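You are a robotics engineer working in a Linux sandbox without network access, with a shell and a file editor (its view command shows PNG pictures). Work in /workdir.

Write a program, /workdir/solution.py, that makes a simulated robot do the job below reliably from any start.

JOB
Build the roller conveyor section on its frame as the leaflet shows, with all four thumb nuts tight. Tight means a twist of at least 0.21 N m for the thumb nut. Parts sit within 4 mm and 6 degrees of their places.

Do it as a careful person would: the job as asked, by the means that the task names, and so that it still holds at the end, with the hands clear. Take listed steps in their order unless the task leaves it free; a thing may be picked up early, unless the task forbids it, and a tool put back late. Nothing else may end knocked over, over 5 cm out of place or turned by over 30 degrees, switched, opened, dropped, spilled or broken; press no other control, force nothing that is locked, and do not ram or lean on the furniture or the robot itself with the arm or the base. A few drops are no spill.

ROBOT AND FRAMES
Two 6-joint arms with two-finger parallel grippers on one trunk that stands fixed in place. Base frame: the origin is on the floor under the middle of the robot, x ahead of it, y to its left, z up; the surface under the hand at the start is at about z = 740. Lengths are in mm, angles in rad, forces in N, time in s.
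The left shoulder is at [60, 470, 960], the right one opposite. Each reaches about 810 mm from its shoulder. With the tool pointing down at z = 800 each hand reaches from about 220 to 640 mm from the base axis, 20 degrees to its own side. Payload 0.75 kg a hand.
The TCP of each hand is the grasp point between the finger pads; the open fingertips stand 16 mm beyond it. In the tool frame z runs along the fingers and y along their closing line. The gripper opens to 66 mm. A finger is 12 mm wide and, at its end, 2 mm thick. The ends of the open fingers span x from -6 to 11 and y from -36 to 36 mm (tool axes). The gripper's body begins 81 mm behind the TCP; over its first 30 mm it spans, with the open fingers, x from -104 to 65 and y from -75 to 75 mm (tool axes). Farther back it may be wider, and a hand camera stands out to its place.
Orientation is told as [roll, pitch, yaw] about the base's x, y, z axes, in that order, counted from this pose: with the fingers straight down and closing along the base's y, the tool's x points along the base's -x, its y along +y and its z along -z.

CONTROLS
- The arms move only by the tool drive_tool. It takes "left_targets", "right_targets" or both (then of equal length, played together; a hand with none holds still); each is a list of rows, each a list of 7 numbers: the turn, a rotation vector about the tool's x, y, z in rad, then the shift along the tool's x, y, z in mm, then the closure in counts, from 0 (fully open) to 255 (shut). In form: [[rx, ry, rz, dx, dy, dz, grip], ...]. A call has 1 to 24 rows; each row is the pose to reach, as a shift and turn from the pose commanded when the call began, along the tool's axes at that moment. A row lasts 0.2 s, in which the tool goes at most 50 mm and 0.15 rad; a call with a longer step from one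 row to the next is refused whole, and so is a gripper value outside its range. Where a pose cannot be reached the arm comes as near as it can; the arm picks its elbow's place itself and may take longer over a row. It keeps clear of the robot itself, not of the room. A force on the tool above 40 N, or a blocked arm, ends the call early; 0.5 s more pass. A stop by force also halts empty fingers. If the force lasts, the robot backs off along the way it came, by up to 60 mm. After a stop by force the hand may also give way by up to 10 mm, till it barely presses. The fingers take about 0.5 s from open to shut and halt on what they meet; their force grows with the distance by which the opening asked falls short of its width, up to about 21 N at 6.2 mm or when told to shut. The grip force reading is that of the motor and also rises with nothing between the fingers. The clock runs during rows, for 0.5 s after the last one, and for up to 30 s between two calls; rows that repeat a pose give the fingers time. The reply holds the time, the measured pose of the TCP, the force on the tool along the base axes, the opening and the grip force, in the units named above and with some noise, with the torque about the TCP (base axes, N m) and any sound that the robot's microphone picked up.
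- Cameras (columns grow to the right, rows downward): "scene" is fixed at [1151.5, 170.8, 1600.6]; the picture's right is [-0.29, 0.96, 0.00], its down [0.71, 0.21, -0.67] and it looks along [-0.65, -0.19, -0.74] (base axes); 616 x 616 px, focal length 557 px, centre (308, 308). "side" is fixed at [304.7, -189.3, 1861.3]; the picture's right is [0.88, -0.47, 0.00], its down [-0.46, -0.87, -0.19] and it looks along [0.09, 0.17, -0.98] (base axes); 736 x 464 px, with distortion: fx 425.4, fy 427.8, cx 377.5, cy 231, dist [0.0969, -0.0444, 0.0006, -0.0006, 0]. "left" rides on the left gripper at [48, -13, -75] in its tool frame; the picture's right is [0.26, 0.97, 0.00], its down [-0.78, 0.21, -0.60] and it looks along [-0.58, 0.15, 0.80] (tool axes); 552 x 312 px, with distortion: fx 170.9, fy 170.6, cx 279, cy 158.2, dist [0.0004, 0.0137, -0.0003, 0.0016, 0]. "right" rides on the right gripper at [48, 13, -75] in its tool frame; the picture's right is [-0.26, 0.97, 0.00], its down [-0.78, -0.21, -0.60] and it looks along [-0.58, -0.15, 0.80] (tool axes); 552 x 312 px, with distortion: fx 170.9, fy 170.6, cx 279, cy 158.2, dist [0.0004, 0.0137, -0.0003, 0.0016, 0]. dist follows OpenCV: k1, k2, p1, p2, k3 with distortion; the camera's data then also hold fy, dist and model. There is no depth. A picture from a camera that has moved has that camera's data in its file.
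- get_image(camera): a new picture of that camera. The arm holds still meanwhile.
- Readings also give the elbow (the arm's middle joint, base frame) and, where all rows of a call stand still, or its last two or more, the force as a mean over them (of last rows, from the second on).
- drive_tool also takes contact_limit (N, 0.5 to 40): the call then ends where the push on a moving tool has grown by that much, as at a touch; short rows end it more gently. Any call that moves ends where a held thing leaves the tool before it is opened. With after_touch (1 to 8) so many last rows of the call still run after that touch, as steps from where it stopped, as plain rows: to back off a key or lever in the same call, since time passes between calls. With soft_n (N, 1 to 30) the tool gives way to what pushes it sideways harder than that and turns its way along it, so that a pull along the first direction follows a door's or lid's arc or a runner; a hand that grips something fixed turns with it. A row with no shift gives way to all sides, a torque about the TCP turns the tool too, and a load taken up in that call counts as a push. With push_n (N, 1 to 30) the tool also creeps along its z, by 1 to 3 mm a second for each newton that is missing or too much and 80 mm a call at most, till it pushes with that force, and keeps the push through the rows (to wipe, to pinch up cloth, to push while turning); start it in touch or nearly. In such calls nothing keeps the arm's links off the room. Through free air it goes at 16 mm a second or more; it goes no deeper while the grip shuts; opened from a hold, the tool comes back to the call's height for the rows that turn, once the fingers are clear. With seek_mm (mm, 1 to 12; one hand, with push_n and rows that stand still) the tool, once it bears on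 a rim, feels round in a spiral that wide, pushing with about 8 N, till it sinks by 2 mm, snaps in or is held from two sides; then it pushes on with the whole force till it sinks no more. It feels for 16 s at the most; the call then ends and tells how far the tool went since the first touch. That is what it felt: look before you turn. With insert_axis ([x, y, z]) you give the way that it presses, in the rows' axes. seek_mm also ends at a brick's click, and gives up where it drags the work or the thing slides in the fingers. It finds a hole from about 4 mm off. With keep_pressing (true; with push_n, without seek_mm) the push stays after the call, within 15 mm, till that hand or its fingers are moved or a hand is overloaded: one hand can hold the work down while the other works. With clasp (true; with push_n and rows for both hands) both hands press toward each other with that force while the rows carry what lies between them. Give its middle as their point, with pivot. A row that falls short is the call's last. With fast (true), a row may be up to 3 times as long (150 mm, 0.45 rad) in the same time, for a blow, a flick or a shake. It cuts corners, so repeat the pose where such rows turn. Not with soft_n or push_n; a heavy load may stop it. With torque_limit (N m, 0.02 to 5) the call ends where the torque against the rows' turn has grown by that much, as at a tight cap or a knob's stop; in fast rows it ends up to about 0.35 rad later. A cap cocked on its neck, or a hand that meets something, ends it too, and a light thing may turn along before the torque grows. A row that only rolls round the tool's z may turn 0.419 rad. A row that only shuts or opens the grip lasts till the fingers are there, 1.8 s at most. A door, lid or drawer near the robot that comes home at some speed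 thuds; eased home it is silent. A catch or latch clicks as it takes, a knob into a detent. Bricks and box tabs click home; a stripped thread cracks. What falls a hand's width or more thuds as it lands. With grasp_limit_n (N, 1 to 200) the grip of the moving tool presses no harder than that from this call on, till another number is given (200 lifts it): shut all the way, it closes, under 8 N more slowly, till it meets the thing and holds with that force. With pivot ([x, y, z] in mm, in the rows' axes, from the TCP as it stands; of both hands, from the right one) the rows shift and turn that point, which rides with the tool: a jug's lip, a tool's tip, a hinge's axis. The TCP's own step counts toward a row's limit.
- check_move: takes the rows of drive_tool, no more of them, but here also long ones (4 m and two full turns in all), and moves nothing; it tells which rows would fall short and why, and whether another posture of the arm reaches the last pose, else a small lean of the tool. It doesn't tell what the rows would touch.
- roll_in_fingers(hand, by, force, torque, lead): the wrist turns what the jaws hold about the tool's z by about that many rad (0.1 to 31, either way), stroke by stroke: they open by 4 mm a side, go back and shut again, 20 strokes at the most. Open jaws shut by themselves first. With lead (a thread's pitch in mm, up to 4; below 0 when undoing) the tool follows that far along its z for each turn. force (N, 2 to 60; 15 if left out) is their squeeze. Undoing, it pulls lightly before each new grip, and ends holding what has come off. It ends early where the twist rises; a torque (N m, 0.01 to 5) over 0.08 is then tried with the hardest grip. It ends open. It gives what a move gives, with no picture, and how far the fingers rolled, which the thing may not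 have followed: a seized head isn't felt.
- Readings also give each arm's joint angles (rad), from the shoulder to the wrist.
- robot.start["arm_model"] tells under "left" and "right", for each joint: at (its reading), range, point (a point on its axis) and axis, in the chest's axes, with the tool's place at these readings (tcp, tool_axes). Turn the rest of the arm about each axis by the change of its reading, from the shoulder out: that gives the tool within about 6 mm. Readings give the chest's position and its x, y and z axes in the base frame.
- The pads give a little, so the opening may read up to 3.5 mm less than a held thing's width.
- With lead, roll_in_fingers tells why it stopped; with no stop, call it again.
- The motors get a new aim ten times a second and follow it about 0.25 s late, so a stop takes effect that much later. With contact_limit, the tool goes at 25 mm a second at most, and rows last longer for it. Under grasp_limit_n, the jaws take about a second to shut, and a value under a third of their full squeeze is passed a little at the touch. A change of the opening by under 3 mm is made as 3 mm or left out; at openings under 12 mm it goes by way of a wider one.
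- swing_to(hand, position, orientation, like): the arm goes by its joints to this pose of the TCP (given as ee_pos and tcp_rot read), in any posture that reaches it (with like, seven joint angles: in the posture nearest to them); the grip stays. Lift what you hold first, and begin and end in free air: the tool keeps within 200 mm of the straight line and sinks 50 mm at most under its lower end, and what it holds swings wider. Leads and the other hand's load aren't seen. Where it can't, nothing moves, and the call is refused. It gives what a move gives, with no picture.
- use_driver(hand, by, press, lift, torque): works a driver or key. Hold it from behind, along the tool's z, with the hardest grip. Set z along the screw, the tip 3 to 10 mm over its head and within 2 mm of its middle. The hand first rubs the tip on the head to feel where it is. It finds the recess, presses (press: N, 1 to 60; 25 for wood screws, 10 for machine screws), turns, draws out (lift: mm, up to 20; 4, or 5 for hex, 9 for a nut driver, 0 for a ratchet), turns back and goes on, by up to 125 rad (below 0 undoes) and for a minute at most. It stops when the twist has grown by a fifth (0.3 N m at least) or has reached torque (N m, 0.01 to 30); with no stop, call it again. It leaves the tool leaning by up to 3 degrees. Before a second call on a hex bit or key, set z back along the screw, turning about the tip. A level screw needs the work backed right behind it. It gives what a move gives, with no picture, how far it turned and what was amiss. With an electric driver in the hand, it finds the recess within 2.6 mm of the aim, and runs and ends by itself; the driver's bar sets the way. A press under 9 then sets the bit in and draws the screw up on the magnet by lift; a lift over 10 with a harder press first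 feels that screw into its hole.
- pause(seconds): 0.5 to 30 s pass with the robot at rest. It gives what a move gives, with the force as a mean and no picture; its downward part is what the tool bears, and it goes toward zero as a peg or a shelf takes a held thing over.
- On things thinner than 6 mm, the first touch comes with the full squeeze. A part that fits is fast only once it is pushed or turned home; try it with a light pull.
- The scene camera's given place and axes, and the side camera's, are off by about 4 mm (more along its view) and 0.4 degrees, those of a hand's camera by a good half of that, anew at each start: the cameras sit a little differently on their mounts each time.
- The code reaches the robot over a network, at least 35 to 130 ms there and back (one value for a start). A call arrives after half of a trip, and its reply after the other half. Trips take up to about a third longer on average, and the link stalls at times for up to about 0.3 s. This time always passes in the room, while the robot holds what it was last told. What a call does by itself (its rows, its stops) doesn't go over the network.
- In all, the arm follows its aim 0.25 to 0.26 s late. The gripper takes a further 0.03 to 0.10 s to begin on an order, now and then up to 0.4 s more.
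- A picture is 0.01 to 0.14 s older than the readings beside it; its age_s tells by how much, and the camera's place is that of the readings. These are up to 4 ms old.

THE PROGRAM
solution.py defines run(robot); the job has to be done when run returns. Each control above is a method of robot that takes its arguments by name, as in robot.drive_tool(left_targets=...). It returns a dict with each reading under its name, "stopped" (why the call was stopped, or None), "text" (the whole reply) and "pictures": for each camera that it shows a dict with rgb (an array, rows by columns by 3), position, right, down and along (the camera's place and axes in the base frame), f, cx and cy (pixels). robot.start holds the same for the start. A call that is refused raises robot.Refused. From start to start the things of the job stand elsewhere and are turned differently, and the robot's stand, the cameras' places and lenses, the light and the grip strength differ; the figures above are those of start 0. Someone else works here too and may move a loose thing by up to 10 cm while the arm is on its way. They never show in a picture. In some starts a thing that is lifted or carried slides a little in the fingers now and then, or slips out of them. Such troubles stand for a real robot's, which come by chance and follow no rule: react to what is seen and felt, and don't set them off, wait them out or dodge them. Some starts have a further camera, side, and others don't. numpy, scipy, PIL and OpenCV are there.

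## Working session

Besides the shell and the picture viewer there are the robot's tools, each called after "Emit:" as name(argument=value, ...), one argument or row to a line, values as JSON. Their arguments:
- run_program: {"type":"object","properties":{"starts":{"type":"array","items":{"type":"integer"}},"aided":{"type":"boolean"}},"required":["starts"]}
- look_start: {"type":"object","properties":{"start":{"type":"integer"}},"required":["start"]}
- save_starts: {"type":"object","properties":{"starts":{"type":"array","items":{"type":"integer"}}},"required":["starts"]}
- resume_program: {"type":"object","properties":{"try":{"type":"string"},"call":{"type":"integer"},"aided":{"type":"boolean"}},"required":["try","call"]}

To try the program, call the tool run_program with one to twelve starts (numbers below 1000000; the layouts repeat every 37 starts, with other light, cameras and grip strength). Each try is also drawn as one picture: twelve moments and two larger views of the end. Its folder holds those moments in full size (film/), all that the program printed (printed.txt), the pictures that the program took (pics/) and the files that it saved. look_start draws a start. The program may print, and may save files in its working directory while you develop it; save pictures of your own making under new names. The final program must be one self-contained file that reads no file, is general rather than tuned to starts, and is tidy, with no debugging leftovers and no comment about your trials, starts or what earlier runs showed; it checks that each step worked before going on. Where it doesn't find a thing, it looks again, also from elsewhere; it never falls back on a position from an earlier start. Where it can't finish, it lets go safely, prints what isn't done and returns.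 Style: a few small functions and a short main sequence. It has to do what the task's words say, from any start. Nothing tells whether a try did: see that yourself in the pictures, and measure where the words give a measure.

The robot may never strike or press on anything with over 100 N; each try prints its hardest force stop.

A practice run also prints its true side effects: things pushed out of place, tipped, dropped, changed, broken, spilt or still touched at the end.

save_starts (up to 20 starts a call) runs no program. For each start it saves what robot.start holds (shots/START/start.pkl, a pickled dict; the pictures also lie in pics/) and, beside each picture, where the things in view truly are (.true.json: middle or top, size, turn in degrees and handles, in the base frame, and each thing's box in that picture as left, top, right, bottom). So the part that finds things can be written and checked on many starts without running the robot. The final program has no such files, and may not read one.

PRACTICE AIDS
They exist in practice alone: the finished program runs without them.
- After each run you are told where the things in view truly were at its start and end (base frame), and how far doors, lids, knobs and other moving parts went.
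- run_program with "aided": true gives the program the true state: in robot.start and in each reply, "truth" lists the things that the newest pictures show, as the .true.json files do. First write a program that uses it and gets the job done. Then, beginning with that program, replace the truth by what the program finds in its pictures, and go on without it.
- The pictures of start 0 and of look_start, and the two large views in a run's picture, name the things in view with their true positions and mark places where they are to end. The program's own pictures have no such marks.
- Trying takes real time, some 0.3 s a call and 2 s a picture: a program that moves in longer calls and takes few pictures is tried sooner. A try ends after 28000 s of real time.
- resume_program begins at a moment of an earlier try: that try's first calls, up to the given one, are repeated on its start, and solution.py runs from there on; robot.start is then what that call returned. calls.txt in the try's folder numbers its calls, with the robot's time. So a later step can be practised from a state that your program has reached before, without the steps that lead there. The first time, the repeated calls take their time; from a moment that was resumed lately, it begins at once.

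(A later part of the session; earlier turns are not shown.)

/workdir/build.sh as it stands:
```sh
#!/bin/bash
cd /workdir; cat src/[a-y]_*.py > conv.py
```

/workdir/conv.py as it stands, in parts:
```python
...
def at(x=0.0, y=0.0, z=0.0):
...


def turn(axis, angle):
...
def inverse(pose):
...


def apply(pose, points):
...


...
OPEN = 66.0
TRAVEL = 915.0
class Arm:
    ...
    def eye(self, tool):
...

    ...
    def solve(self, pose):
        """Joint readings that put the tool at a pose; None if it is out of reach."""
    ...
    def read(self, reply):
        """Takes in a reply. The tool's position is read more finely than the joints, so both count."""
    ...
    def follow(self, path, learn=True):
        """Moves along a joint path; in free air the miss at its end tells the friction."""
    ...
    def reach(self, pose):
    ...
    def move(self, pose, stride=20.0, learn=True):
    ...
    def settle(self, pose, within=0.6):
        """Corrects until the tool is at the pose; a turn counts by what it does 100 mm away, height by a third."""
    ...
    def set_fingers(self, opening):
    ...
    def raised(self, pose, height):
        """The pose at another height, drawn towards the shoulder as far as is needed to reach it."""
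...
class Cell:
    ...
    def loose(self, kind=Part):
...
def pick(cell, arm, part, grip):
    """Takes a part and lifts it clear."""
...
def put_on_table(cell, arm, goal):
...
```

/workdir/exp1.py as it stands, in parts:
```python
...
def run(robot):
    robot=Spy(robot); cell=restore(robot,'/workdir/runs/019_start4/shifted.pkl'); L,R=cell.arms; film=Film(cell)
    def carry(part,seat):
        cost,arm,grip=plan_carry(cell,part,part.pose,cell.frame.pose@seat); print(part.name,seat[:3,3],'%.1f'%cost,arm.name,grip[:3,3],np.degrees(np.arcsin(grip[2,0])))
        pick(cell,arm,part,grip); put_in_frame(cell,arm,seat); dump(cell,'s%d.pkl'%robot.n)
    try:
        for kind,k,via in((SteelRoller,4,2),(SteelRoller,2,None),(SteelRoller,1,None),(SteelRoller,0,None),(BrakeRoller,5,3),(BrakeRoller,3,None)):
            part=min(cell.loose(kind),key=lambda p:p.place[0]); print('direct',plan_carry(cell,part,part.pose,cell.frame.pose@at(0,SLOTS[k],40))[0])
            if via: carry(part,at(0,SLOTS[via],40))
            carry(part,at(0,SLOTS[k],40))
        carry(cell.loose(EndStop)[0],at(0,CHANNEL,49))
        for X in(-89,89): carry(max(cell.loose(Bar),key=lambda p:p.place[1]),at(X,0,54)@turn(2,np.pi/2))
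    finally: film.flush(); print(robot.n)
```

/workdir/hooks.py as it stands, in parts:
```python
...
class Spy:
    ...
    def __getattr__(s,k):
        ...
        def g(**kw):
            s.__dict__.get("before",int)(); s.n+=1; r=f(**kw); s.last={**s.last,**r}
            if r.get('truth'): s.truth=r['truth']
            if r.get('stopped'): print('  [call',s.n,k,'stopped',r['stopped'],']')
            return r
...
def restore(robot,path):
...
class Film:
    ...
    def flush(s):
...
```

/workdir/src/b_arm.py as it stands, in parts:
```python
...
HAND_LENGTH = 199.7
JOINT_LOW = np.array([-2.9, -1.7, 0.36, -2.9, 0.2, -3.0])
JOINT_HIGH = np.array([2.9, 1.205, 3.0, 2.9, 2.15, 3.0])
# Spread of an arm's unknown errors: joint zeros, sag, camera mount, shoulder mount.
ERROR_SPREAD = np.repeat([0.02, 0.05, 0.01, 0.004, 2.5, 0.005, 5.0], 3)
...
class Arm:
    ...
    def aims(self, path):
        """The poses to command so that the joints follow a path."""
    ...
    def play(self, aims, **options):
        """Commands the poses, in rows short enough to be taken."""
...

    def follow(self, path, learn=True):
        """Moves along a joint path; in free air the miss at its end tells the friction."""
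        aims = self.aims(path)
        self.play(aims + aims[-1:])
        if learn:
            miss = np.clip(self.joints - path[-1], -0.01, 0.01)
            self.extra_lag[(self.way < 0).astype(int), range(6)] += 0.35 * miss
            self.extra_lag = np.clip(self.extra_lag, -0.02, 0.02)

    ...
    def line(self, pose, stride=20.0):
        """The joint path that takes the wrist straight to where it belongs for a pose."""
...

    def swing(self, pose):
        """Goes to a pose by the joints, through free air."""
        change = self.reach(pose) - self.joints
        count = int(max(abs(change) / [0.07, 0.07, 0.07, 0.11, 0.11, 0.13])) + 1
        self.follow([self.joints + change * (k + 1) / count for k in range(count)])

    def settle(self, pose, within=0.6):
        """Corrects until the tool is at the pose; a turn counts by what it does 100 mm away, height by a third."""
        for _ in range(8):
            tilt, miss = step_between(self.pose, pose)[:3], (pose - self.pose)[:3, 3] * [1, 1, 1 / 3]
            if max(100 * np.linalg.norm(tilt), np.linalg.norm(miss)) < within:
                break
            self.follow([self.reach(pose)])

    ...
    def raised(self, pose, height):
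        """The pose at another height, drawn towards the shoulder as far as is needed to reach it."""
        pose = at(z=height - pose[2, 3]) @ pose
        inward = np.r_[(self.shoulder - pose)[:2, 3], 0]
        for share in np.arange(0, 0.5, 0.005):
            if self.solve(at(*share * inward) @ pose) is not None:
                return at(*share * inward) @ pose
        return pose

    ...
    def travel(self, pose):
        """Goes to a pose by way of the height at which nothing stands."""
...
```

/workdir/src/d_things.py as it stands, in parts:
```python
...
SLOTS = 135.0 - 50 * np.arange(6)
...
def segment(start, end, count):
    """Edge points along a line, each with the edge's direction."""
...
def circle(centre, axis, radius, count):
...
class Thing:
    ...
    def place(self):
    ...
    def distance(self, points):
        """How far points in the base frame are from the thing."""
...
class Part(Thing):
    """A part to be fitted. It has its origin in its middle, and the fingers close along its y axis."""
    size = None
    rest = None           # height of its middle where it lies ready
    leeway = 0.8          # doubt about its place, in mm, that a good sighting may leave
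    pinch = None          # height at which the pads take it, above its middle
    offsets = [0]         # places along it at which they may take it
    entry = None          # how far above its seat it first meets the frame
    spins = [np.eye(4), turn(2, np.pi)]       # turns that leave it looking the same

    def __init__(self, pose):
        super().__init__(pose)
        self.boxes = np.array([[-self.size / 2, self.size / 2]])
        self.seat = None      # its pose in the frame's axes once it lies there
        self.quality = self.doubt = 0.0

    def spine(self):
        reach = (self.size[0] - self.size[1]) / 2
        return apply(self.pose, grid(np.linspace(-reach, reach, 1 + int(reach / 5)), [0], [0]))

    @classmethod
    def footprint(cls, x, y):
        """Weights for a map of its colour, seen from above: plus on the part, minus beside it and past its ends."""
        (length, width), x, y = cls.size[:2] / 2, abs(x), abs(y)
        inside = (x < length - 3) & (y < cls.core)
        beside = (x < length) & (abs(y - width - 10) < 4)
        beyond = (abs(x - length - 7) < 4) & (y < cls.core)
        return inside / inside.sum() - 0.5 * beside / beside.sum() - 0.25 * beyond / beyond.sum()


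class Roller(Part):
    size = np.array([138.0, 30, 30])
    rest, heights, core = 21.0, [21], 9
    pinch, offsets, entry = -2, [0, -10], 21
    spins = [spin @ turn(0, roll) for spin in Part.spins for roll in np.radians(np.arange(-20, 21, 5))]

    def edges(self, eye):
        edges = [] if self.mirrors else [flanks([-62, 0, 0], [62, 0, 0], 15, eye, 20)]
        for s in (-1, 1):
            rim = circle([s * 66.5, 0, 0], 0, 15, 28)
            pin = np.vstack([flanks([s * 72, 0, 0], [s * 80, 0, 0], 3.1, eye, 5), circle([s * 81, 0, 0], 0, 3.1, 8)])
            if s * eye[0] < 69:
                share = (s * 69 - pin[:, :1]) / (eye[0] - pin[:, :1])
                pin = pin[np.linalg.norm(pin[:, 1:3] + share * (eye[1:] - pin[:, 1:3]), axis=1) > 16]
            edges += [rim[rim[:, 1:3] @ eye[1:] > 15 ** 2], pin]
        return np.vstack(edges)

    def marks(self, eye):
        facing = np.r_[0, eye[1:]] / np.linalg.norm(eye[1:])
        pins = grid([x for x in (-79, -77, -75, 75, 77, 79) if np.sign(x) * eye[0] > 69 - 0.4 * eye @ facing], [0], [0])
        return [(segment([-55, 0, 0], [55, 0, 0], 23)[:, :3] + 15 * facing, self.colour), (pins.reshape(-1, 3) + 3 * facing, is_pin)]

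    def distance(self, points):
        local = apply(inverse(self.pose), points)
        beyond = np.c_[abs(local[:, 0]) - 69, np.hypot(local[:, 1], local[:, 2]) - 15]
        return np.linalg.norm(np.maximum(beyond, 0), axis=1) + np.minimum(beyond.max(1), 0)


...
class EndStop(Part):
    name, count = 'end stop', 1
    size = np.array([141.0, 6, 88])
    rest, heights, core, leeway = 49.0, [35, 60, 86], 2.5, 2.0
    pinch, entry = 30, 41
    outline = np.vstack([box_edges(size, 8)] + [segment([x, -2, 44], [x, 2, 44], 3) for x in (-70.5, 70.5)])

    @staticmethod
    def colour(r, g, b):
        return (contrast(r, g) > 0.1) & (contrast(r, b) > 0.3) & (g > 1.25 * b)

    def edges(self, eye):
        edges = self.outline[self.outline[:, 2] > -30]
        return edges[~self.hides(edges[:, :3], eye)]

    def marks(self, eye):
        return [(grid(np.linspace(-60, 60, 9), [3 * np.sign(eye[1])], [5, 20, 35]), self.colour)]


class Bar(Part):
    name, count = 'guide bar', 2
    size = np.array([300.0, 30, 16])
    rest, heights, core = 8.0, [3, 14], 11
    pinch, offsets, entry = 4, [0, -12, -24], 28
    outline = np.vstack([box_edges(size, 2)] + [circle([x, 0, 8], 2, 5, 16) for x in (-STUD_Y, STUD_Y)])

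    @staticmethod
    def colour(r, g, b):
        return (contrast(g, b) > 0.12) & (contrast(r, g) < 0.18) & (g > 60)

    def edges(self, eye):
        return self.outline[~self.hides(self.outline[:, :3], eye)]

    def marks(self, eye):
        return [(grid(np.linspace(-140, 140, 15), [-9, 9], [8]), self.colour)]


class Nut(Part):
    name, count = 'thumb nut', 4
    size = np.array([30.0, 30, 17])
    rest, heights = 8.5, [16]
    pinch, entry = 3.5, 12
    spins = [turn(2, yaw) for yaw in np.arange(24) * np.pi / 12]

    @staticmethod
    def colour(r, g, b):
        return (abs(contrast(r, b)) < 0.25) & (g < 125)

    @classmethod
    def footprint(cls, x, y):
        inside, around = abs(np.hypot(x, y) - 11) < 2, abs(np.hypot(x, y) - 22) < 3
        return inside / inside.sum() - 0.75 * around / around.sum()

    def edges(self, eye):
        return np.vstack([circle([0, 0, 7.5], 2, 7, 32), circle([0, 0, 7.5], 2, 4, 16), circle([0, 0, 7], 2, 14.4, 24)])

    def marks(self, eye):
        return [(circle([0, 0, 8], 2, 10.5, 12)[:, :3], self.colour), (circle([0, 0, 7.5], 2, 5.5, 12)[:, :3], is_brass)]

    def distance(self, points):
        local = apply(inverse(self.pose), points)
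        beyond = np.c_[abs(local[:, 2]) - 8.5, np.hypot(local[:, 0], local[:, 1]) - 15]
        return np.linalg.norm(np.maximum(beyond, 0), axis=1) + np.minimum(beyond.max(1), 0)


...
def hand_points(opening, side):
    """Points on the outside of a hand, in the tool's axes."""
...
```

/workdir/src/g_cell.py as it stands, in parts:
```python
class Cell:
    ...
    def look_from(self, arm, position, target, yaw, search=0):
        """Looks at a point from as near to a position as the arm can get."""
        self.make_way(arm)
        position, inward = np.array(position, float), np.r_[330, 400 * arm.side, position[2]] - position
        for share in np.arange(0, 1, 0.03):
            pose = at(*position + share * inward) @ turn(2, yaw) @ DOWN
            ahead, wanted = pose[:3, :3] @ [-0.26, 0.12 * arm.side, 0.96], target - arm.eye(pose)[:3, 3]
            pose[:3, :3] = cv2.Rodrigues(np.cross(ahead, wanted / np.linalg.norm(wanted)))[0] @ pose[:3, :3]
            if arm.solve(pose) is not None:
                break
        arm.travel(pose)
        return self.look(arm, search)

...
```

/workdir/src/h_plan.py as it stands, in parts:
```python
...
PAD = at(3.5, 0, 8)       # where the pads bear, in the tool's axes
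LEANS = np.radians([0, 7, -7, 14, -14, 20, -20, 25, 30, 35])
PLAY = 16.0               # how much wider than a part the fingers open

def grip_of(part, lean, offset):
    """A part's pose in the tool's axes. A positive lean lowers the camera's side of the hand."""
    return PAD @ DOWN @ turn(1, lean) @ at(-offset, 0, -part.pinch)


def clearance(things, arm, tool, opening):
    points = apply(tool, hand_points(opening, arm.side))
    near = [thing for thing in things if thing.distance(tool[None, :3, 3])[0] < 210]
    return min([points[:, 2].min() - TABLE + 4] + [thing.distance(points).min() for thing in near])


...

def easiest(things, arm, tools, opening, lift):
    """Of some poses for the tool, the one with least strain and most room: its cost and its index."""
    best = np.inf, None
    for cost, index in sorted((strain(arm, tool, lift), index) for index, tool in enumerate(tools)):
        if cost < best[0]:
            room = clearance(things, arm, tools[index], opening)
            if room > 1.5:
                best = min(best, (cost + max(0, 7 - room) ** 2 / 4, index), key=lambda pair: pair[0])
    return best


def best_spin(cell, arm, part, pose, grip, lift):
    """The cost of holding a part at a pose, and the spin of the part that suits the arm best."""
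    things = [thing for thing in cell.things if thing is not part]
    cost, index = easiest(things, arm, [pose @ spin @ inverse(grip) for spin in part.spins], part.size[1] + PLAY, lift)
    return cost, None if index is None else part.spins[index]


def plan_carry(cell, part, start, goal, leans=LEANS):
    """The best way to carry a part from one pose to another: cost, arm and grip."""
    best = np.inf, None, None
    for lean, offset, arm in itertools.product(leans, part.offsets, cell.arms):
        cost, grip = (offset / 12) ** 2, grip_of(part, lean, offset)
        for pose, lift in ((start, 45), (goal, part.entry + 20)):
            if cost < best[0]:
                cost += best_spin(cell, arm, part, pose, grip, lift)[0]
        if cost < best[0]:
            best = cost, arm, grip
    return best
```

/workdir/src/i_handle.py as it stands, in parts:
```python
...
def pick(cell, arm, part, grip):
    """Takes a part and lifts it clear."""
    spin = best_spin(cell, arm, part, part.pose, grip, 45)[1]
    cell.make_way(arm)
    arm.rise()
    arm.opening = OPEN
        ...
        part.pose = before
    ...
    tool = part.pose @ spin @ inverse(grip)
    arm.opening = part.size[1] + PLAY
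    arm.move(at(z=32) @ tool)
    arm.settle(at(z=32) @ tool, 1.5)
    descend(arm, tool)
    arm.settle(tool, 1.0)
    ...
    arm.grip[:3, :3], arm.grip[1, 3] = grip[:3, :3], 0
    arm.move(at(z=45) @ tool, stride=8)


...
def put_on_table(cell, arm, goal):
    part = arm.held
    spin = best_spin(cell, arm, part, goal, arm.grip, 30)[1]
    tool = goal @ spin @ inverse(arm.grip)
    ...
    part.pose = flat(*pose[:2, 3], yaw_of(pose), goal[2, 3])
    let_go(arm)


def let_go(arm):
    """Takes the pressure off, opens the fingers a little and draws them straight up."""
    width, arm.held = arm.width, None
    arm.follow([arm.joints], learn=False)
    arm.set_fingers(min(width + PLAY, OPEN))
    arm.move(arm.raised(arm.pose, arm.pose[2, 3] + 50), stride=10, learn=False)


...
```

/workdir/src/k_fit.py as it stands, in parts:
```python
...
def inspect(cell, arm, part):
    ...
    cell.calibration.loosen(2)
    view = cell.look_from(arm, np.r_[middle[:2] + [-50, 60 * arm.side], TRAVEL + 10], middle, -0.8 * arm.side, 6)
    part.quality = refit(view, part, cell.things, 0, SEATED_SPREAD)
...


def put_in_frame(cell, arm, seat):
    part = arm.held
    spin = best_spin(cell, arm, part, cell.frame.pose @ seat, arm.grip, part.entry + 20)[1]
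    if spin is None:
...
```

View /workdir/v/g.png

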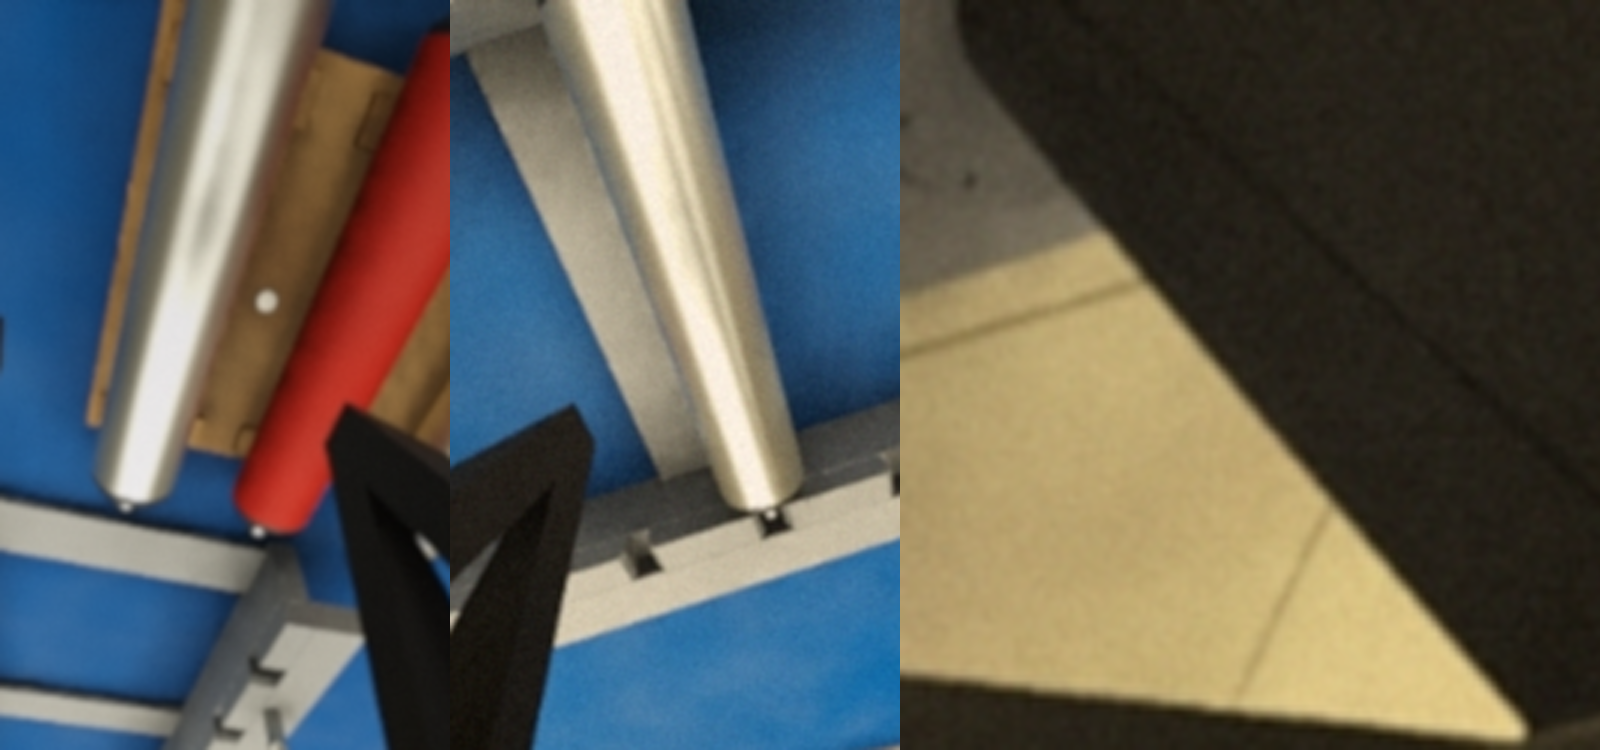

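```bash
cd /workdir && python - <<'E'
p='src/d_things.py'; s=open(p).read()
s=s.replace("rim = circle([s * 66.5, 0, 0], 0, 15, 28)","rim = circle([s * 66.5, 0, 0], 0, 15, 48)")
s=s.replace("edges += [rim[rim[:, 1:3] @ eye[1:] > 15 ** 2], pin]","edges += [rim[rim[:, 1:3] @ eye[1:] > 9 * np.linalg.norm(eye[1:])], pin]")
s=s.replace('''    offsets = [0]         # places along it at which they may take it
''','''    offsets = [(0, 0)]    # how far along it and further up they may take it instead
''')
s=s.replace("-2, [0, -10], 21","-2, [(0, 0), (-12, 0), (-12, 3), (-24, 3)], 21").replace("4, [0, -12, -24], 28","4, [(0, 0), (-12, 0), (-24, 0)], 28")
s=s.replace("np.radians(np.arange(-20, 21, 5))","np.radians(np.arange(-21, 22, 3))")
s=s.replace("return [(segment([-55, 0, 0], [55, 0, 0], 23)[:, :3] + 15 * facing, self.colour), (pins.reshape(-1, 3) + 3 * facing, is_pin)]",
 "body = [(segment([-55, 0, 0], [55, 0, 0], 23)[:, :3] + 15 * facing, self.colour)]\n        return body + [(pins.reshape(-1, 3) + 3 * facing, is_pin)] * (self.seat is None)")
open(p,'w').write(s)
p='src/h_plan.py'; s=open(p).read()
s=s.replace("PLAY = 16.0               # how much wider than a part the fingers open","PLAYS = [16, 12, 9, 7]    # how much wider than a part the fingers may open")
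s=s.replace("at(-offset, 0, -part.pinch)","at(-offset[0], 0, -offset[1] - part.pinch)")
s=s.replace('''            if room > 1.5:
                best = min(best, (cost + max(0, 7 - room) ** 2 / 4, index), key=lambda pair: pair[0])''','''            if room > 0:
                best = min(best, (cost + max(0, 9 - room) ** 2 / 6, index), key=lambda pair: pair[0])''')
s=s.replace("def easiest(things, arm, tools, opening, lift):","def easiest(things, arm, tools, opening, lift):")
s=s.replace("def best_spin(cell, arm, part, pose, grip, lift):","def best_spin(cell, arm, part, pose, grip):")
s=s.replace("    cost, index = easiest(things, arm, [pose @ spin @ inverse(grip) for spin in part.spins], part.size[1] + PLAY, lift)","    tools = [pose @ spin @ inverse(grip) for spin in part.spins]\n    cost, index = easiest(things, arm, tools, part.size[1] + PLAYS[-1], part.entry + 14)")
s=s.replace('''        cost, grip = (offset / 12) ** 2, grip_of(part, lean, offset)
        for pose, lift in ((start, 45), (goal, part.entry + 20)):''','''        cost, grip = (offset[0] / 12) ** 2 + offset[1], grip_of(part, lean, offset)
        for pose in (start, goal):''').replace("pose, grip, lift)[0]","pose, grip)[0]")
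s=s.replace('''def plan_carry''','''def best_opening(cell, arm, part, tool):
    """The opening that leaves the fingers most room between a part and its neighbours."""
    things = [thing for thing in cell.things if thing is not part]
    return part.size[1] + max(PLAYS, key=lambda play: min(play / 2, 1 + clearance(things, arm, tool, part.size[1] + play)))


def plan_carry''')
open(p,'w').write(s)
p='src/i_handle.py'; s=open(p).read()
s=s.replace("part.pose, grip, 45)[1]","part.pose, grip)[1]").replace("goal, arm.grip, 30)[1]","goal, arm.grip)[1]")
s=s.replace('''    arm.opening = part.size[1] + PLAY
    arm.move(at(z=32) @ tool)
    arm.settle(at(z=32) @ tool, 1.5)
''','''    arm.opening = best_opening(cell, arm, part, tool)
    arm.move(tool @ at(z=-30))
    arm.settle(tool @ at(z=-30), 1.0)
''')
s=s.replace("    arm.move(at(z=45) @ tool, stride=8)","    arm.move(at(z=part.entry + 12) @ tool, stride=8, learn=False)")
s=s.replace("    let_go(arm)\n","    let_go(arm, best_opening(cell, arm, part, arm.pose))\n")
s=s.replace('''def let_go(arm):
    """Takes the pressure off, opens the fingers a little and draws them straight up."""
    width, arm.held = arm.width, None
    arm.follow([arm.joints], learn=False)
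    arm.set_fingers(min(width + PLAY, OPEN))
    arm.move(arm.raised(arm.pose, arm.pose[2, 3] + 50), stride=10, learn=False)
''','''def let_go(arm, opening):
    """Takes the pressure off, opens the fingers and draws them straight back."""
    arm.held = None
    arm.follow([arm.joints], learn=False)
    arm.set_fingers(opening)
    back = arm.pose @ at(z=-40)
    arm.move(arm.raised(back, back[2, 3]), stride=10, learn=False)
''')
open(p,'w').write(s)
p='src/k_fit.py'; s=open(p).read()
s=s.replace("arm.grip, part.entry + 20)[1]","arm.grip)[1]").replace("    let_go(arm)\n","    let_go(arm, best_opening(cell, arm, part, arm.pose))\n")
s=s.replace("np.r_[middle[:2] + [-50, 60 * arm.side], TRAVEL + 10], middle, -0.8 * arm.side, 6)","np.r_[middle[:2] + [-30, 40 * arm.side], TRAVEL + 20], middle + [25, -25 * arm.side, 0], -0.8 * arm.side, 6)")
open(p,'w').write(s)
E
./build.sh; cat > t.py <<'E'
from hooks import *
class R: n=0
cell=restore(R(),'/workdir/runs/021_start4/s277.pkl'); part=cell.loose(SteelRoller)[0]; t=time.time()
cost,arm,grip=plan_carry(cell,part,part.pose,cell.frame.pose@at(0,SLOTS[0],40)); print(cost,time.time()-t)
c,spin=best_spin(cell,arm,part,part.pose,grip); tool=part.pose@spin@inverse(grip); print(c,grip,tool,arm.solve(tool),best_opening(cell,arm,part,tool),clearance([x for x in cell.things if x is not part],arm,tool,37))
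E
python t.py
```

```text
22.704962487819504 0.21747922897338867
16.914668653034923 [[-0.94  0.   -0.34 -7.43]
 [ 0.    1.    0.    0.  ]
 [ 0.34  0.   -0.94 13.04]
 [ 0.    0.    0.    1.  ]] [[  0.12   0.93   0.34 699.8 ]
 [  0.94   0.    -0.34 256.05]
 [ -0.32   0.36  -0.88 770.08]
 [  0.     0.     0.     1.  ]] [ 0.24  1.19  0.62  0.35  0.93 -1.57] 37.0 0.17344564079085956
```

```bash
cd /workdir && python - <<'E'
s=open('exp1.py').read()
s=s.replace("019_start4/shifted.pkl","021_start4/s277.pkl").replace("((SteelRoller,4,2),(SteelRoller,2,None),(SteelRoller,1,None),(SteelRoller,0,None),","((SteelRoller,0,None),")
open('exp1.py','w').write(s)
E
```

```text
(no output)
```

Emit:
resume_program(
  try="runs/021_start4",
  call=277,
)

```text
start 4: the program crashed; ended at 482 s after 4 calls; force stops 0; side effects: none; picture: runs/022_start4/film.png
truly, at the start (base frame, mm): steel roller middle [443.0, 245.0, 761.0], turned 0.0 degrees; steel roller middle [551.0, 245.0, 761.0], turned 180.0 degrees; steel roller middle [599.0, 245.0, 761.0], turned 0.0 degrees; brake roller middle [495.0, 245.0, 761.0], turned 0.0 degrees; steel roller middle [703.0, 245.0, 761.0], turned 0.0 degrees; brake roller middle [651.0, 245.0, 761.0], turned 0.0 degrees; end stop middle [620.0, -415.0, 789.0], turned -90.0 degrees; guide bar middle [590.0, -257.0, 748.0], turned 1.0 degrees; guide bar middle [639.0, -369.0, 748.0], turned -3.0 degrees; thumb nut middle [429.0, -57.0, 748.0], turned 66.0 degrees; thumb nut middle [412.0, 32.0, 748.0], turned 92.0 degrees; thumb nut middle [394.0, 102.0, 748.0], turned 81.0 degrees; thumb nut middle [407.0, -186.0, 748.0], turned -11.0 degrees; conveyor frame middle [600.0, -50.0, 777.0], turned -90.0 degrees
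truly, at the end (base frame, mm): steel roller middle [439.0, -90.0, 780.0], turned -90.0 degrees; steel roller middle [438.0, 9.0, 780.0], turned -90.0 degrees; steel roller middle [438.0, 60.0, 780.0], turned -90.0 degrees; brake roller middle [495.0, 245.0, 761.0], turned 0.0 degrees; steel roller middle [703.0, 245.0, 761.0], turned 0.0 degrees; brake roller middle [651.0, 245.0, 761.0], turned 0.0 degrees; end stop middle [620.0, -415.0, 789.0], turned -90.0 degrees; guide bar middle [590.0, -257.0, 748.0], turned 1.0 degrees; guide bar middle [639.0, -369.0, 748.0], turned -3.0 degrees; thumb nut middle [412.0, -351.0, 748.0], turned 22.0 degrees; thumb nut middle [430.0, 388.0, 748.0], turned 108.0 degrees; thumb nut middle [440.0, 477.0, 748.0], turned 126.0 degrees; thumb nut middle [441.0, -442.0, 748.0], turned -55.0 degrees; conveyor leaflet middle [895.0, 0.0, 873.0], turned -102.0 degrees; conveyor frame middle [439.0, -25.0, 777.0], turned -90.0 degrees
direct 22.704962487819504
steel roller [  0. 135.  40.] 22.7 left [-7.43  0.   13.04] 20.0
281
Traceback (most recent call last):
  File "/workdir/exp1.py", line 11, in run
    carry(part,at(0,SLOTS[k],40))
    ~~~~~^^^^^^^^^^^^^^^^^^^^^^^^
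  File "/workdir/exp1.py", line 6, in carry
    pick(cell,arm,part,grip); put_in_frame(cell,arm,seat); dump(cell,'s%d.pkl'%robot.n)
    ~~~~^^^^^^^^^^^^^^^^^^^^
  File "/workdir/conv.py", line 1103, in pick
    descend(arm, tool)
    ~~~~~~~^^^^^^^^^^^
  File "/workdir/conv.py", line 1079, in descend
    arm.move(pose, stride=8, learn=False)
    ~~~~~~~~^^^^^^^^^^^^^^^^^^^^^^^^^^^^^
  File "/workdir/conv.py", line 251, in move
    self.follow(self.line(pose, stride), learn)
                ~~~~~~~~~^^^^^^^^^^^^^^
  File "/workdir/conv.py", line 244, in line
    wrist, end = self.pose @ at(z=-HAND_LENGTH), self.reach(pose)
                                                 ~~~~~~~~~~^^^^^^
  File "/workdir/conv.py", line 239, in reach
    raise Trouble(f'the {self.name} arm cannot reach {pose[:3, 3].round()}')
conv.Trouble: the left arm cannot reach [702. 260. 770.]
```

```bash
cd /workdir && python - <<'E'
p='src/d_things.py'; s=open(p).read()
s=s.replace('''    entry = None ''','''    steepest = 35         # how far the hand may lean along it, in degrees
    entry = None ''')
s=s.replace("    pinch, entry = 30, 41","    pinch, steepest, entry = 30, 25, 41").replace("    pinch, entry = 3.5, 12","    pinch, steepest, entry = 3.5, 50, 12")
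s=s.replace("pinch, offsets, entry = 4, [(0, 0), (-12, 0), (-24, 0)], 28","pinch, offsets, steepest, entry = 4, [(0, 0), (-12, 0), (-24, 0), (-36, 0)], 40, 28")
s=s.replace("np.radians(np.arange(-21, 22, 3))","np.radians(np.arange(-30, 31, 3))")
open(p,'w').write(s)
p='src/h_plan.py'; s=open(p).read()
s=s.replace("LEANS = np.radians([0, 7, -7, 14, -14, 20, -20, 25, 30, 35])","LEANS = [0, 7, -7, 14, -14, 20, -20, 25, 30, 35, 40, 45, 50]")
s=s.replace("turn(1, lean) @ at(-offset","turn(1, np.radians(lean)) @ at(-offset")
a=s.index("def clearance"); b=s.index("def plan_carry")
s=s[:a]+'''def clearance(things, floor, arm, tool, opening):
    """How near the hand comes to things, or to a floor, which the fingertips may brush."""
    points = apply(tool, hand_points(opening, arm.side))
    near = [thing for thing in things if thing.distance(tool[None, :3, 3])[0] < 210]
    return min([points[:, 2].min() - floor + 5] + [thing.distance(points).min() for thing in near])


def strain(arm, tool, lift):
    """How awkward a pose is for an arm that also has to rise above it; infinite if it is not safely in reach."""
    outward = np.r_[(tool - arm.shoulder)[:2, 3], 0] / 150
    low, high = arm.solve(at(*outward - [0, 0, 4]) @ tool), arm.solve(at(*outward + [0, 0, lift]) @ tool)
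    if low is None or high is None:
        return np.inf
    return 23 * (1 + tool[2, 2]) + (low[5] / 2.2) ** 4 + (0.5 / min(low[2], high[2])) ** 4 + (0.4 / low[4]) ** 2


def best_spin(cell, arm, part, pose, grip):
    """The cost of holding a part at a pose, and the spin of the part that leaves the arm least strain and most room."""
    things, tools = [thing for thing in cell.things if thing is not part], pose @ np.array(part.spins) @ inverse(grip)
    best, best_spin = np.inf, None
    for cost, index in sorted((strain(arm, tool, part.entry + 14), index) for index, tool in enumerate(tools)):
        if cost < best:
            room = clearance(things, pose[2, 3] - part.size[2] / 2, arm, tools[index], part.size[1] + PLAYS[-1])
            cost += max(0, 8 - room) ** 2 / 5
            if room > 0 and cost < best:
                best, best_spin = cost, part.spins[index]
    return best, best_spin


def best_opening(cell, arm, part, tool):
    """The opening that leaves the fingers most room between a part and its neighbours."""
    things = [thing for thing in cell.things if thing is not part]
    return part.size[1] + max(PLAYS, key=lambda play: min(play / 2, 1 + clearance(things, 0, arm, tool, part.size[1] + play)))


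'''+'''def plan_carry(cell, part, start, goal, upright=False):
    """The best way to carry a part from one pose to another: cost, arm and grip."""
    best, leans = (np.inf, None, None), [0] if upright else [lean for lean in LEANS if lean <= part.steepest]
    for lean, offset, arm in itertools.product(leans, part.offsets, cell.arms):
        cost, grip = (offset[0] / 12) ** 2 + offset[1], grip_of(part, lean, offset)
        for pose in (start, goal):
            if cost < best[0]:
                cost += best_spin(cell, arm, part, pose, grip)[0]
        if cost < best[0]:
            best = cost, arm, grip
    return best
'''
open(p,'w').write(s)
E
./build.sh; cat > t.py <<'E'
from hooks import *
class R: n=0
cell=restore(R(),'/workdir/runs/021_start4/s277.pkl'); part=cell.loose(SteelRoller)[0]; t=time.time()
for i in range(2):
    cost,arm,grip=plan_carry(cell,part,part.pose,cell.frame.pose@at(0,SLOTS[0],40)); print(cost,time.time()-t)
    if arm:
        c,spin=best_spin(cell,arm,part,part.pose,grip); tool=part.pose@spin@inverse(grip); print(c,grip[:3,3],tool[:3,2],arm.solve(tool),best_opening(cell,arm,part,tool))
    cell.parts.remove(max(cell.loose(BrakeRoller),key=lambda p:p.place[0]))
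E
python t.py
```

```text
inf 0.4224395751953125
10.836981090642194 0.8423638343811035
5.868358328233391 [-7.9   0.   11.87] [ 0.39 -0.24 -0.89] [ 0.28  1.14  0.7   0.19  0.84 -1.46] 46.0
```

```bash
cd /workdir && python - <<'E'
s=open('exp1.py').read()
s=s.replace("    try:\n","""    try:
        b=max(cell.loose(BrakeRoller),key=lambda p:p.place[0]); goal=at(-100)@b.pose
        cost,arm,grip=plan_carry(cell,b,b.pose,goal); print(cost); pick(cell,arm,b,grip); put_on_table(cell,arm,goal)
""")
open('exp1.py','w').write(s)
E
```

```text
(no output)
```

Emit:
resume_program(
  try="runs/021_start4",
  call=277,
)

```text
start 4: the program crashed; ended at 493 s after 11 calls; force stops 1, the hardest at 40 N; side effects: lane roller5 is still touched; picture: runs/023_start4/film.png
truly, at the start (base frame, mm): steel roller middle [443.0, 245.0, 761.0], turned 0.0 degrees; steel roller middle [551.0, 245.0, 761.0], turned 180.0 degrees; steel roller middle [599.0, 245.0, 761.0], turned 0.0 degrees; brake roller middle [495.0, 245.0, 761.0], turned 0.0 degrees; steel roller middle [703.0, 245.0, 761.0], turned 0.0 degrees; brake roller middle [651.0, 245.0, 761.0], turned 0.0 degrees; end stop middle [620.0, -415.0, 789.0], turned -90.0 degrees; guide bar middle [590.0, -257.0, 748.0], turned 1.0 degrees; guide bar middle [639.0, -369.0, 748.0], turned -3.0 degrees; thumb nut middle [429.0, -57.0, 748.0], turned 66.0 degrees; thumb nut middle [412.0, 32.0, 748.0], turned 92.0 degrees; thumb nut middle [394.0, 102.0, 748.0], turned 81.0 degrees; thumb nut middle [407.0, -186.0, 748.0], turned -11.0 degrees; conveyor frame middle [600.0, -50.0, 777.0], turned -90.0 degrees
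truly, at the end (base frame, mm): steel roller middle [439.0, -90.0, 780.0], turned -90.0 degrees; steel roller middle [438.0, 9.0, 780.0], turned -90.0 degrees; steel roller middle [438.0, 60.0, 780.0], turned -90.0 degrees; brake roller middle [495.0, 245.0, 761.0], turned 0.0 degrees; steel roller middle [703.0, 245.0, 761.0], turned 0.0 degrees; brake roller middle [613.0, 248.0, 867.0], turned 136.0 degrees; end stop middle [620.0, -415.0, 789.0], turned -90.0 degrees; guide bar middle [590.0, -257.0, 748.0], turned 1.0 degrees; guide bar middle [639.0, -369.0, 748.0], turned -3.0 degrees; thumb nut middle [412.0, -351.0, 748.0], turned 22.0 degrees; thumb nut middle [430.0, 388.0, 748.0], turned 108.0 degrees; thumb nut middle [440.0, 477.0, 748.0], turned 126.0 degrees; thumb nut middle [441.0, -442.0, 748.0], turned -55.0 degrees; conveyor frame middle [439.0, -25.0, 777.0], turned -90.0 degrees; conveyor leaflet middle [895.0, 0.0, 873.0], turned -102.0 degrees
3.052883930055113
  [call 288 drive_tool stopped stopped in row 3 (left hand): the force on the tool passed its limit at 40 N (the readings are from after the stop); the commanded pose is now the measured one ]
288
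Traceback (most recent call last):
  File "/workdir/exp1.py", line 9, in run
    cost,arm,grip=plan_carry(cell,b,b.pose,goal); print(cost); pick(cell,arm,b,grip); put_on_table(cell,arm,goal)
                                                                                      ~~~~~~~~~~~~^^^^^^^^^^^^^^^
  File "/workdir/conv.py", line 1124, in put_on_table
    arm.travel(at(z=30) @ tool)
    ~~~~~~~~~~^^^^^^^^^^^^^^^^^
  File "/workdir/conv.py", line 288, in travel
    (self.move if self.held else self.swing)(over)
    ~~~~~~~~~~~~~~~~~~~~~~~~~~~~~~~~~~~~~~~~^^^^^^
  File "/workdir/conv.py", line 251, in move
    self.follow(self.line(pose, stride), learn)
    ~~~~~~~~~~~^^^^^^^^^^^^^^^^^^^^^^^^^^^^^^^^
  File "/workdir/conv.py", line 230, in follow
    self.play(aims + aims[-1:])
    ~~~~~~~~~^^^^^^^^^^^^^^^^^^
  File "/workdir/conv.py", line 222, in play
    raise Trouble(f"the {self.name} arm was stopped: {reply['stopped']}")
conv.Trouble: the left arm was stopped: stopped in row 3 (left hand): the force on the tool passed its limit at 40 N (the readings are from after the stop); the commanded pose is now the measured one
```

```bash
cd /workdir && python - <<'E'
p='src/b_arm.py'; s=open(p).read()
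s=s.replace('''        aims = self.aims(path)
        self.play(aims + aims[-1:])
''','''        aims = self.aims(self.eased(path))
        self.play(aims + aims[-1:])
''')
s=s.replace('''    def follow(self''','''    def eased(self, path):
        """A joint path with points put in wherever a joint would have to hurry."""
        points = []
        for first, second in zip([self.joints] + path, path):
            count = int(max(abs(second - first) / JOINT_STRIDE)) + 1
            points += [first + (second - first) * (k + 1) / count for k in range(count)]
        return points

    def follow(self''')
a=s.index("    def swing"); b=s.index("    def settle")
s=s[:a]+s[b:]
s=s.replace("        (self.move if self.held else self.swing)(over)\n","        self.follow(self.line(over) if self.held else [self.reach(over)])\n")
s=s.replace("JOINT_LOW = np.array([-2.9, -1.7, 0.36,","JOINT_LOW = np.array([-2.9, -1.7, 0.42,")
s=s.replace("# Spread of an arm","JOINT_STRIDE = np.array([0.07, 0.07, 0.07, 0.11, 0.11, 0.13])\n# Spread of an arm")
s=s.replace('''            if self.solve(at(*share * inward) @ pose) is not None:
                return''','''            joints = self.solve(at(*share * inward) @ pose)
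            if joints is not None and joints[2] > 0.7:
                return''')
s=s.replace("as far as is needed to reach it","as far as is needed to reach it with ease")
open(p,'w').write(s)
p='src/g_cell.py'; s=open(p).read()
s=s.replace('''            if arm.solve(pose) is not None:
                break
        arm.travel(pose)''','''            if arm.solve(pose) is not None:
                break
        arm.travel(arm.raised(pose, pose[2, 3]))''')
open(p,'w').write(s)
p='hooks.py'; s=open(p).read()
s=s.replace("            if r.get('truth')","""            if k=='drive_tool':
                for h in('left','right'):
                    if h+'_targets' in kw: s.F.append((r[h+'_joint angles'][3],np.linalg.norm(r[h+'_wrist_force'])))
            if r.get('truth')""").replace("s.n=0;","s.n=0; s.F=[];")
s+='''
def forces(robot):
    F=np.array(robot.F); print('force by elbow',[(lo,round(F[m,1].max())) for lo,hi in zip((0,.5,.6,.7,.8,1,1.5),(.5,.6,.7,.8,1,1.5,4)) if (m:=(F[:,0]>=lo)&(F[:,0]<hi)).any()])
'''
open(p,'w').write(s)
s=open('exp1.py').read().replace("film.flush();","film.flush(); forces(robot);"); open('exp1.py','w').write(s)
E
./build.sh
```

```text
(no output)
```

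Emit:
resume_program(
  try="runs/021_start4",
  call=277,
)

```text
start 4: the program ran to its end; ended at 836 s after 239 calls; force stops 0; side effects: none; picture: runs/024_start4/film.png
truly, at the start (base frame, mm): steel roller middle [443.0, 245.0, 761.0], turned 0.0 degrees; steel roller middle [551.0, 245.0, 761.0], turned 180.0 degrees; steel roller middle [599.0, 245.0, 761.0], turned 0.0 degrees; brake roller middle [495.0, 245.0, 761.0], turned 0.0 degrees; steel roller middle [703.0, 245.0, 761.0], turned 0.0 degrees; brake roller middle [651.0, 245.0, 761.0], turned 0.0 degrees; end stop middle [620.0, -415.0, 789.0], turned -90.0 degrees; guide bar middle [590.0, -257.0, 748.0], turned 1.0 degrees; guide bar middle [639.0, -369.0, 748.0], turned -3.0 degrees; thumb nut middle [429.0, -57.0, 748.0], turned 66.0 degrees; thumb nut middle [412.0, 32.0, 748.0], turned 92.0 degrees; thumb nut middle [394.0, 102.0, 748.0], turned 81.0 degrees; thumb nut middle [407.0, -186.0, 748.0], turned -11.0 degrees; conveyor frame middle [600.0, -50.0, 777.0], turned -90.0 degrees
truly, at the end (base frame, mm): steel roller middle [439.0, -90.0, 780.0], turned -90.0 degrees; steel roller middle [438.0, 9.0, 780.0], turned -90.0 degrees; steel roller middle [438.0, 60.0, 780.0], turned -90.0 degrees; brake roller middle [438.0, -140.0, 780.0], turned 90.0 degrees; steel roller middle [445.0, 109.0, 792.0], turned -69.0 degrees; brake roller middle [437.0, -41.0, 780.0], turned 90.0 degrees; end stop middle [439.0, -177.0, 791.0], turned -90.0 degrees; guide bar middle [349.0, -26.0, 796.0], turned -90.0 degrees; guide bar middle [543.0, -19.0, 803.0], turned 89.0 degrees; thumb nut middle [412.0, -351.0, 748.0], turned 22.0 degrees; thumb nut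 middle [430.0, 388.0, 748.0], turned 108.0 degrees; thumb nut middle [440.0, 477.0, 748.0], turned 126.0 degrees; thumb nut middle [441.0, -442.0, 748.0], turned -55.0 degrees; conveyor frame middle [439.0, -25.0, 777.0], turned -90.0 degrees
3.052883930055113
direct 10.838004140518237
steel roller [  0. 135.  40.] 10.8 left [-7.9   0.   11.87] 14.0
   held 306 q 0.85 [ 0.    0.85  0.73 -0.85  0.09 -0.31] 29.2
   line [ 0.45 31.89]
   held 309 q 0.95 [ 0.   -0.02  0.07 -0.07 -0.1  -0.03] 29.2
   line [ 0.13 24.78]
   felt [1.89 9.55]
   left 318 True 0.21 [-0.    0.14  0.57 -0.36  0.61 -0.7 ] [437.36 -24.11]
direct inf
brake roller [  0. -15.  40.] 4.1 left [3.02 0.   6.06] 14.0
   held 333 q 1.00 [ 0.    0.24 -0.29  1.14 -0.19 -1.74] 29.0
   line [ 1.05 31.41]
   held 343 q 1.00 [ 0.    0.05  0.02  0.24  0.01 -0.02] 29.0
   line [ 0.5  23.51]
   felt [ 0.72 -1.05]
   left 354 True 0.62 [ 0.   -0.75  0.29  0.62  0.53 -1.15] [437.27 -24.43]
brake roller [   0. -115.   40.] 0.5 right [3.5 0.  6. ] 0.0
   held 367 q 1.00 [-0.   -0.25  0.1   1.97 -0.16 -1.66] 29.0
   line [ 0.88 33.38]
   held 376 q 1.00 [ 0.    0.21 -0.02  0.7  -0.07 -0.14] 29.0
   line [ 0.47 24.19]
   felt [ 0.37 -2.06]
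   left 385 True 0.98 [ 0.    0.1  -0.03  0.35  0.46 -3.74] [437.4  -24.19]
direct 4.017538931787856
brake roller [  0. -15.  40.] 4.0 left [3.02 0.   6.06] 14.0
   held 399 q 0.93 [ 0.    1.66  0.07  2.52 -0.13 -0.07] 29.0
   line [ 0.39 33.93]
   held 405 q 1.00 [ 0.   -1.58  0.08 -0.24 -0.07 -1.57] 29.0
   line [ 0.6  25.32]
   felt [ 1.18 -2.25]
   left 417 True 0.64 [ 0.   -1.29  0.46 -1.05  1.11  0.89] [437.06 -24.49]
end stop [   0. -152.   49.] 0.4 right [ 3.5  0.  38. ] 0.0
   held 432 q 1.00 [ 0.03 -3.03  0.53  0.    0.03 -1.66] 5.1
   line [ 0.3  52.52]
   held 434 q 1.00 [ 0.1  -0.66 -0.03  0.   -0.09 -0.36] 5.1
   line [ 0.29 45.4 ]
   felt [1.64 4.17]
   left 442 True 0.84 [ 0.45 -0.05 -0.23  0.07  0.26  1.38] [437.51 -24.15]
guide bar [-89.   0.  54.] 5.9 right [-8.5  0.  12. ] 0.0
   held 459 q 0.99 [-0.07 -0.25 -0.2  -0.43 -0.12 -1.61] 29.2
   line [ 0.71 40.91]
   held 465 q 0.94 [-0.01 -0.35  0.08 -1.75 -0.13 -0.33] 29.2
   line [ 0.61 31.44]
   felt [1.88 0.67]
   left 473 True 0.66 [-0.25 -0.51  0.02 -0.    1.54  2.67] [437.83 -23.67]
guide bar [89.  0. 54.] 13.7 right [ 5.19  0.   11.63] 25.0
   held 494 q 0.98 [-0.2  -0.78  0.41  0.33 -0.23 -1.73] 29.2
   line [ 0.96 39.29]
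   held 500 q 0.98 [-0.11  0.12 -0.06  0.77 -0.01 -0.04] 29.2
   line [ 0.64 26.25]
   felt [ 7.72 29.44]
   left 516 False 0.28 [-0.32  0.21 -0.74 -0.78 -0.9   0.99] [437.83 -23.67]
force by elbow [(0.5, 28), (0.6, 30), (0.7, 25), (0.8, 18), (1, 21), (1.5, 19)]
516
```

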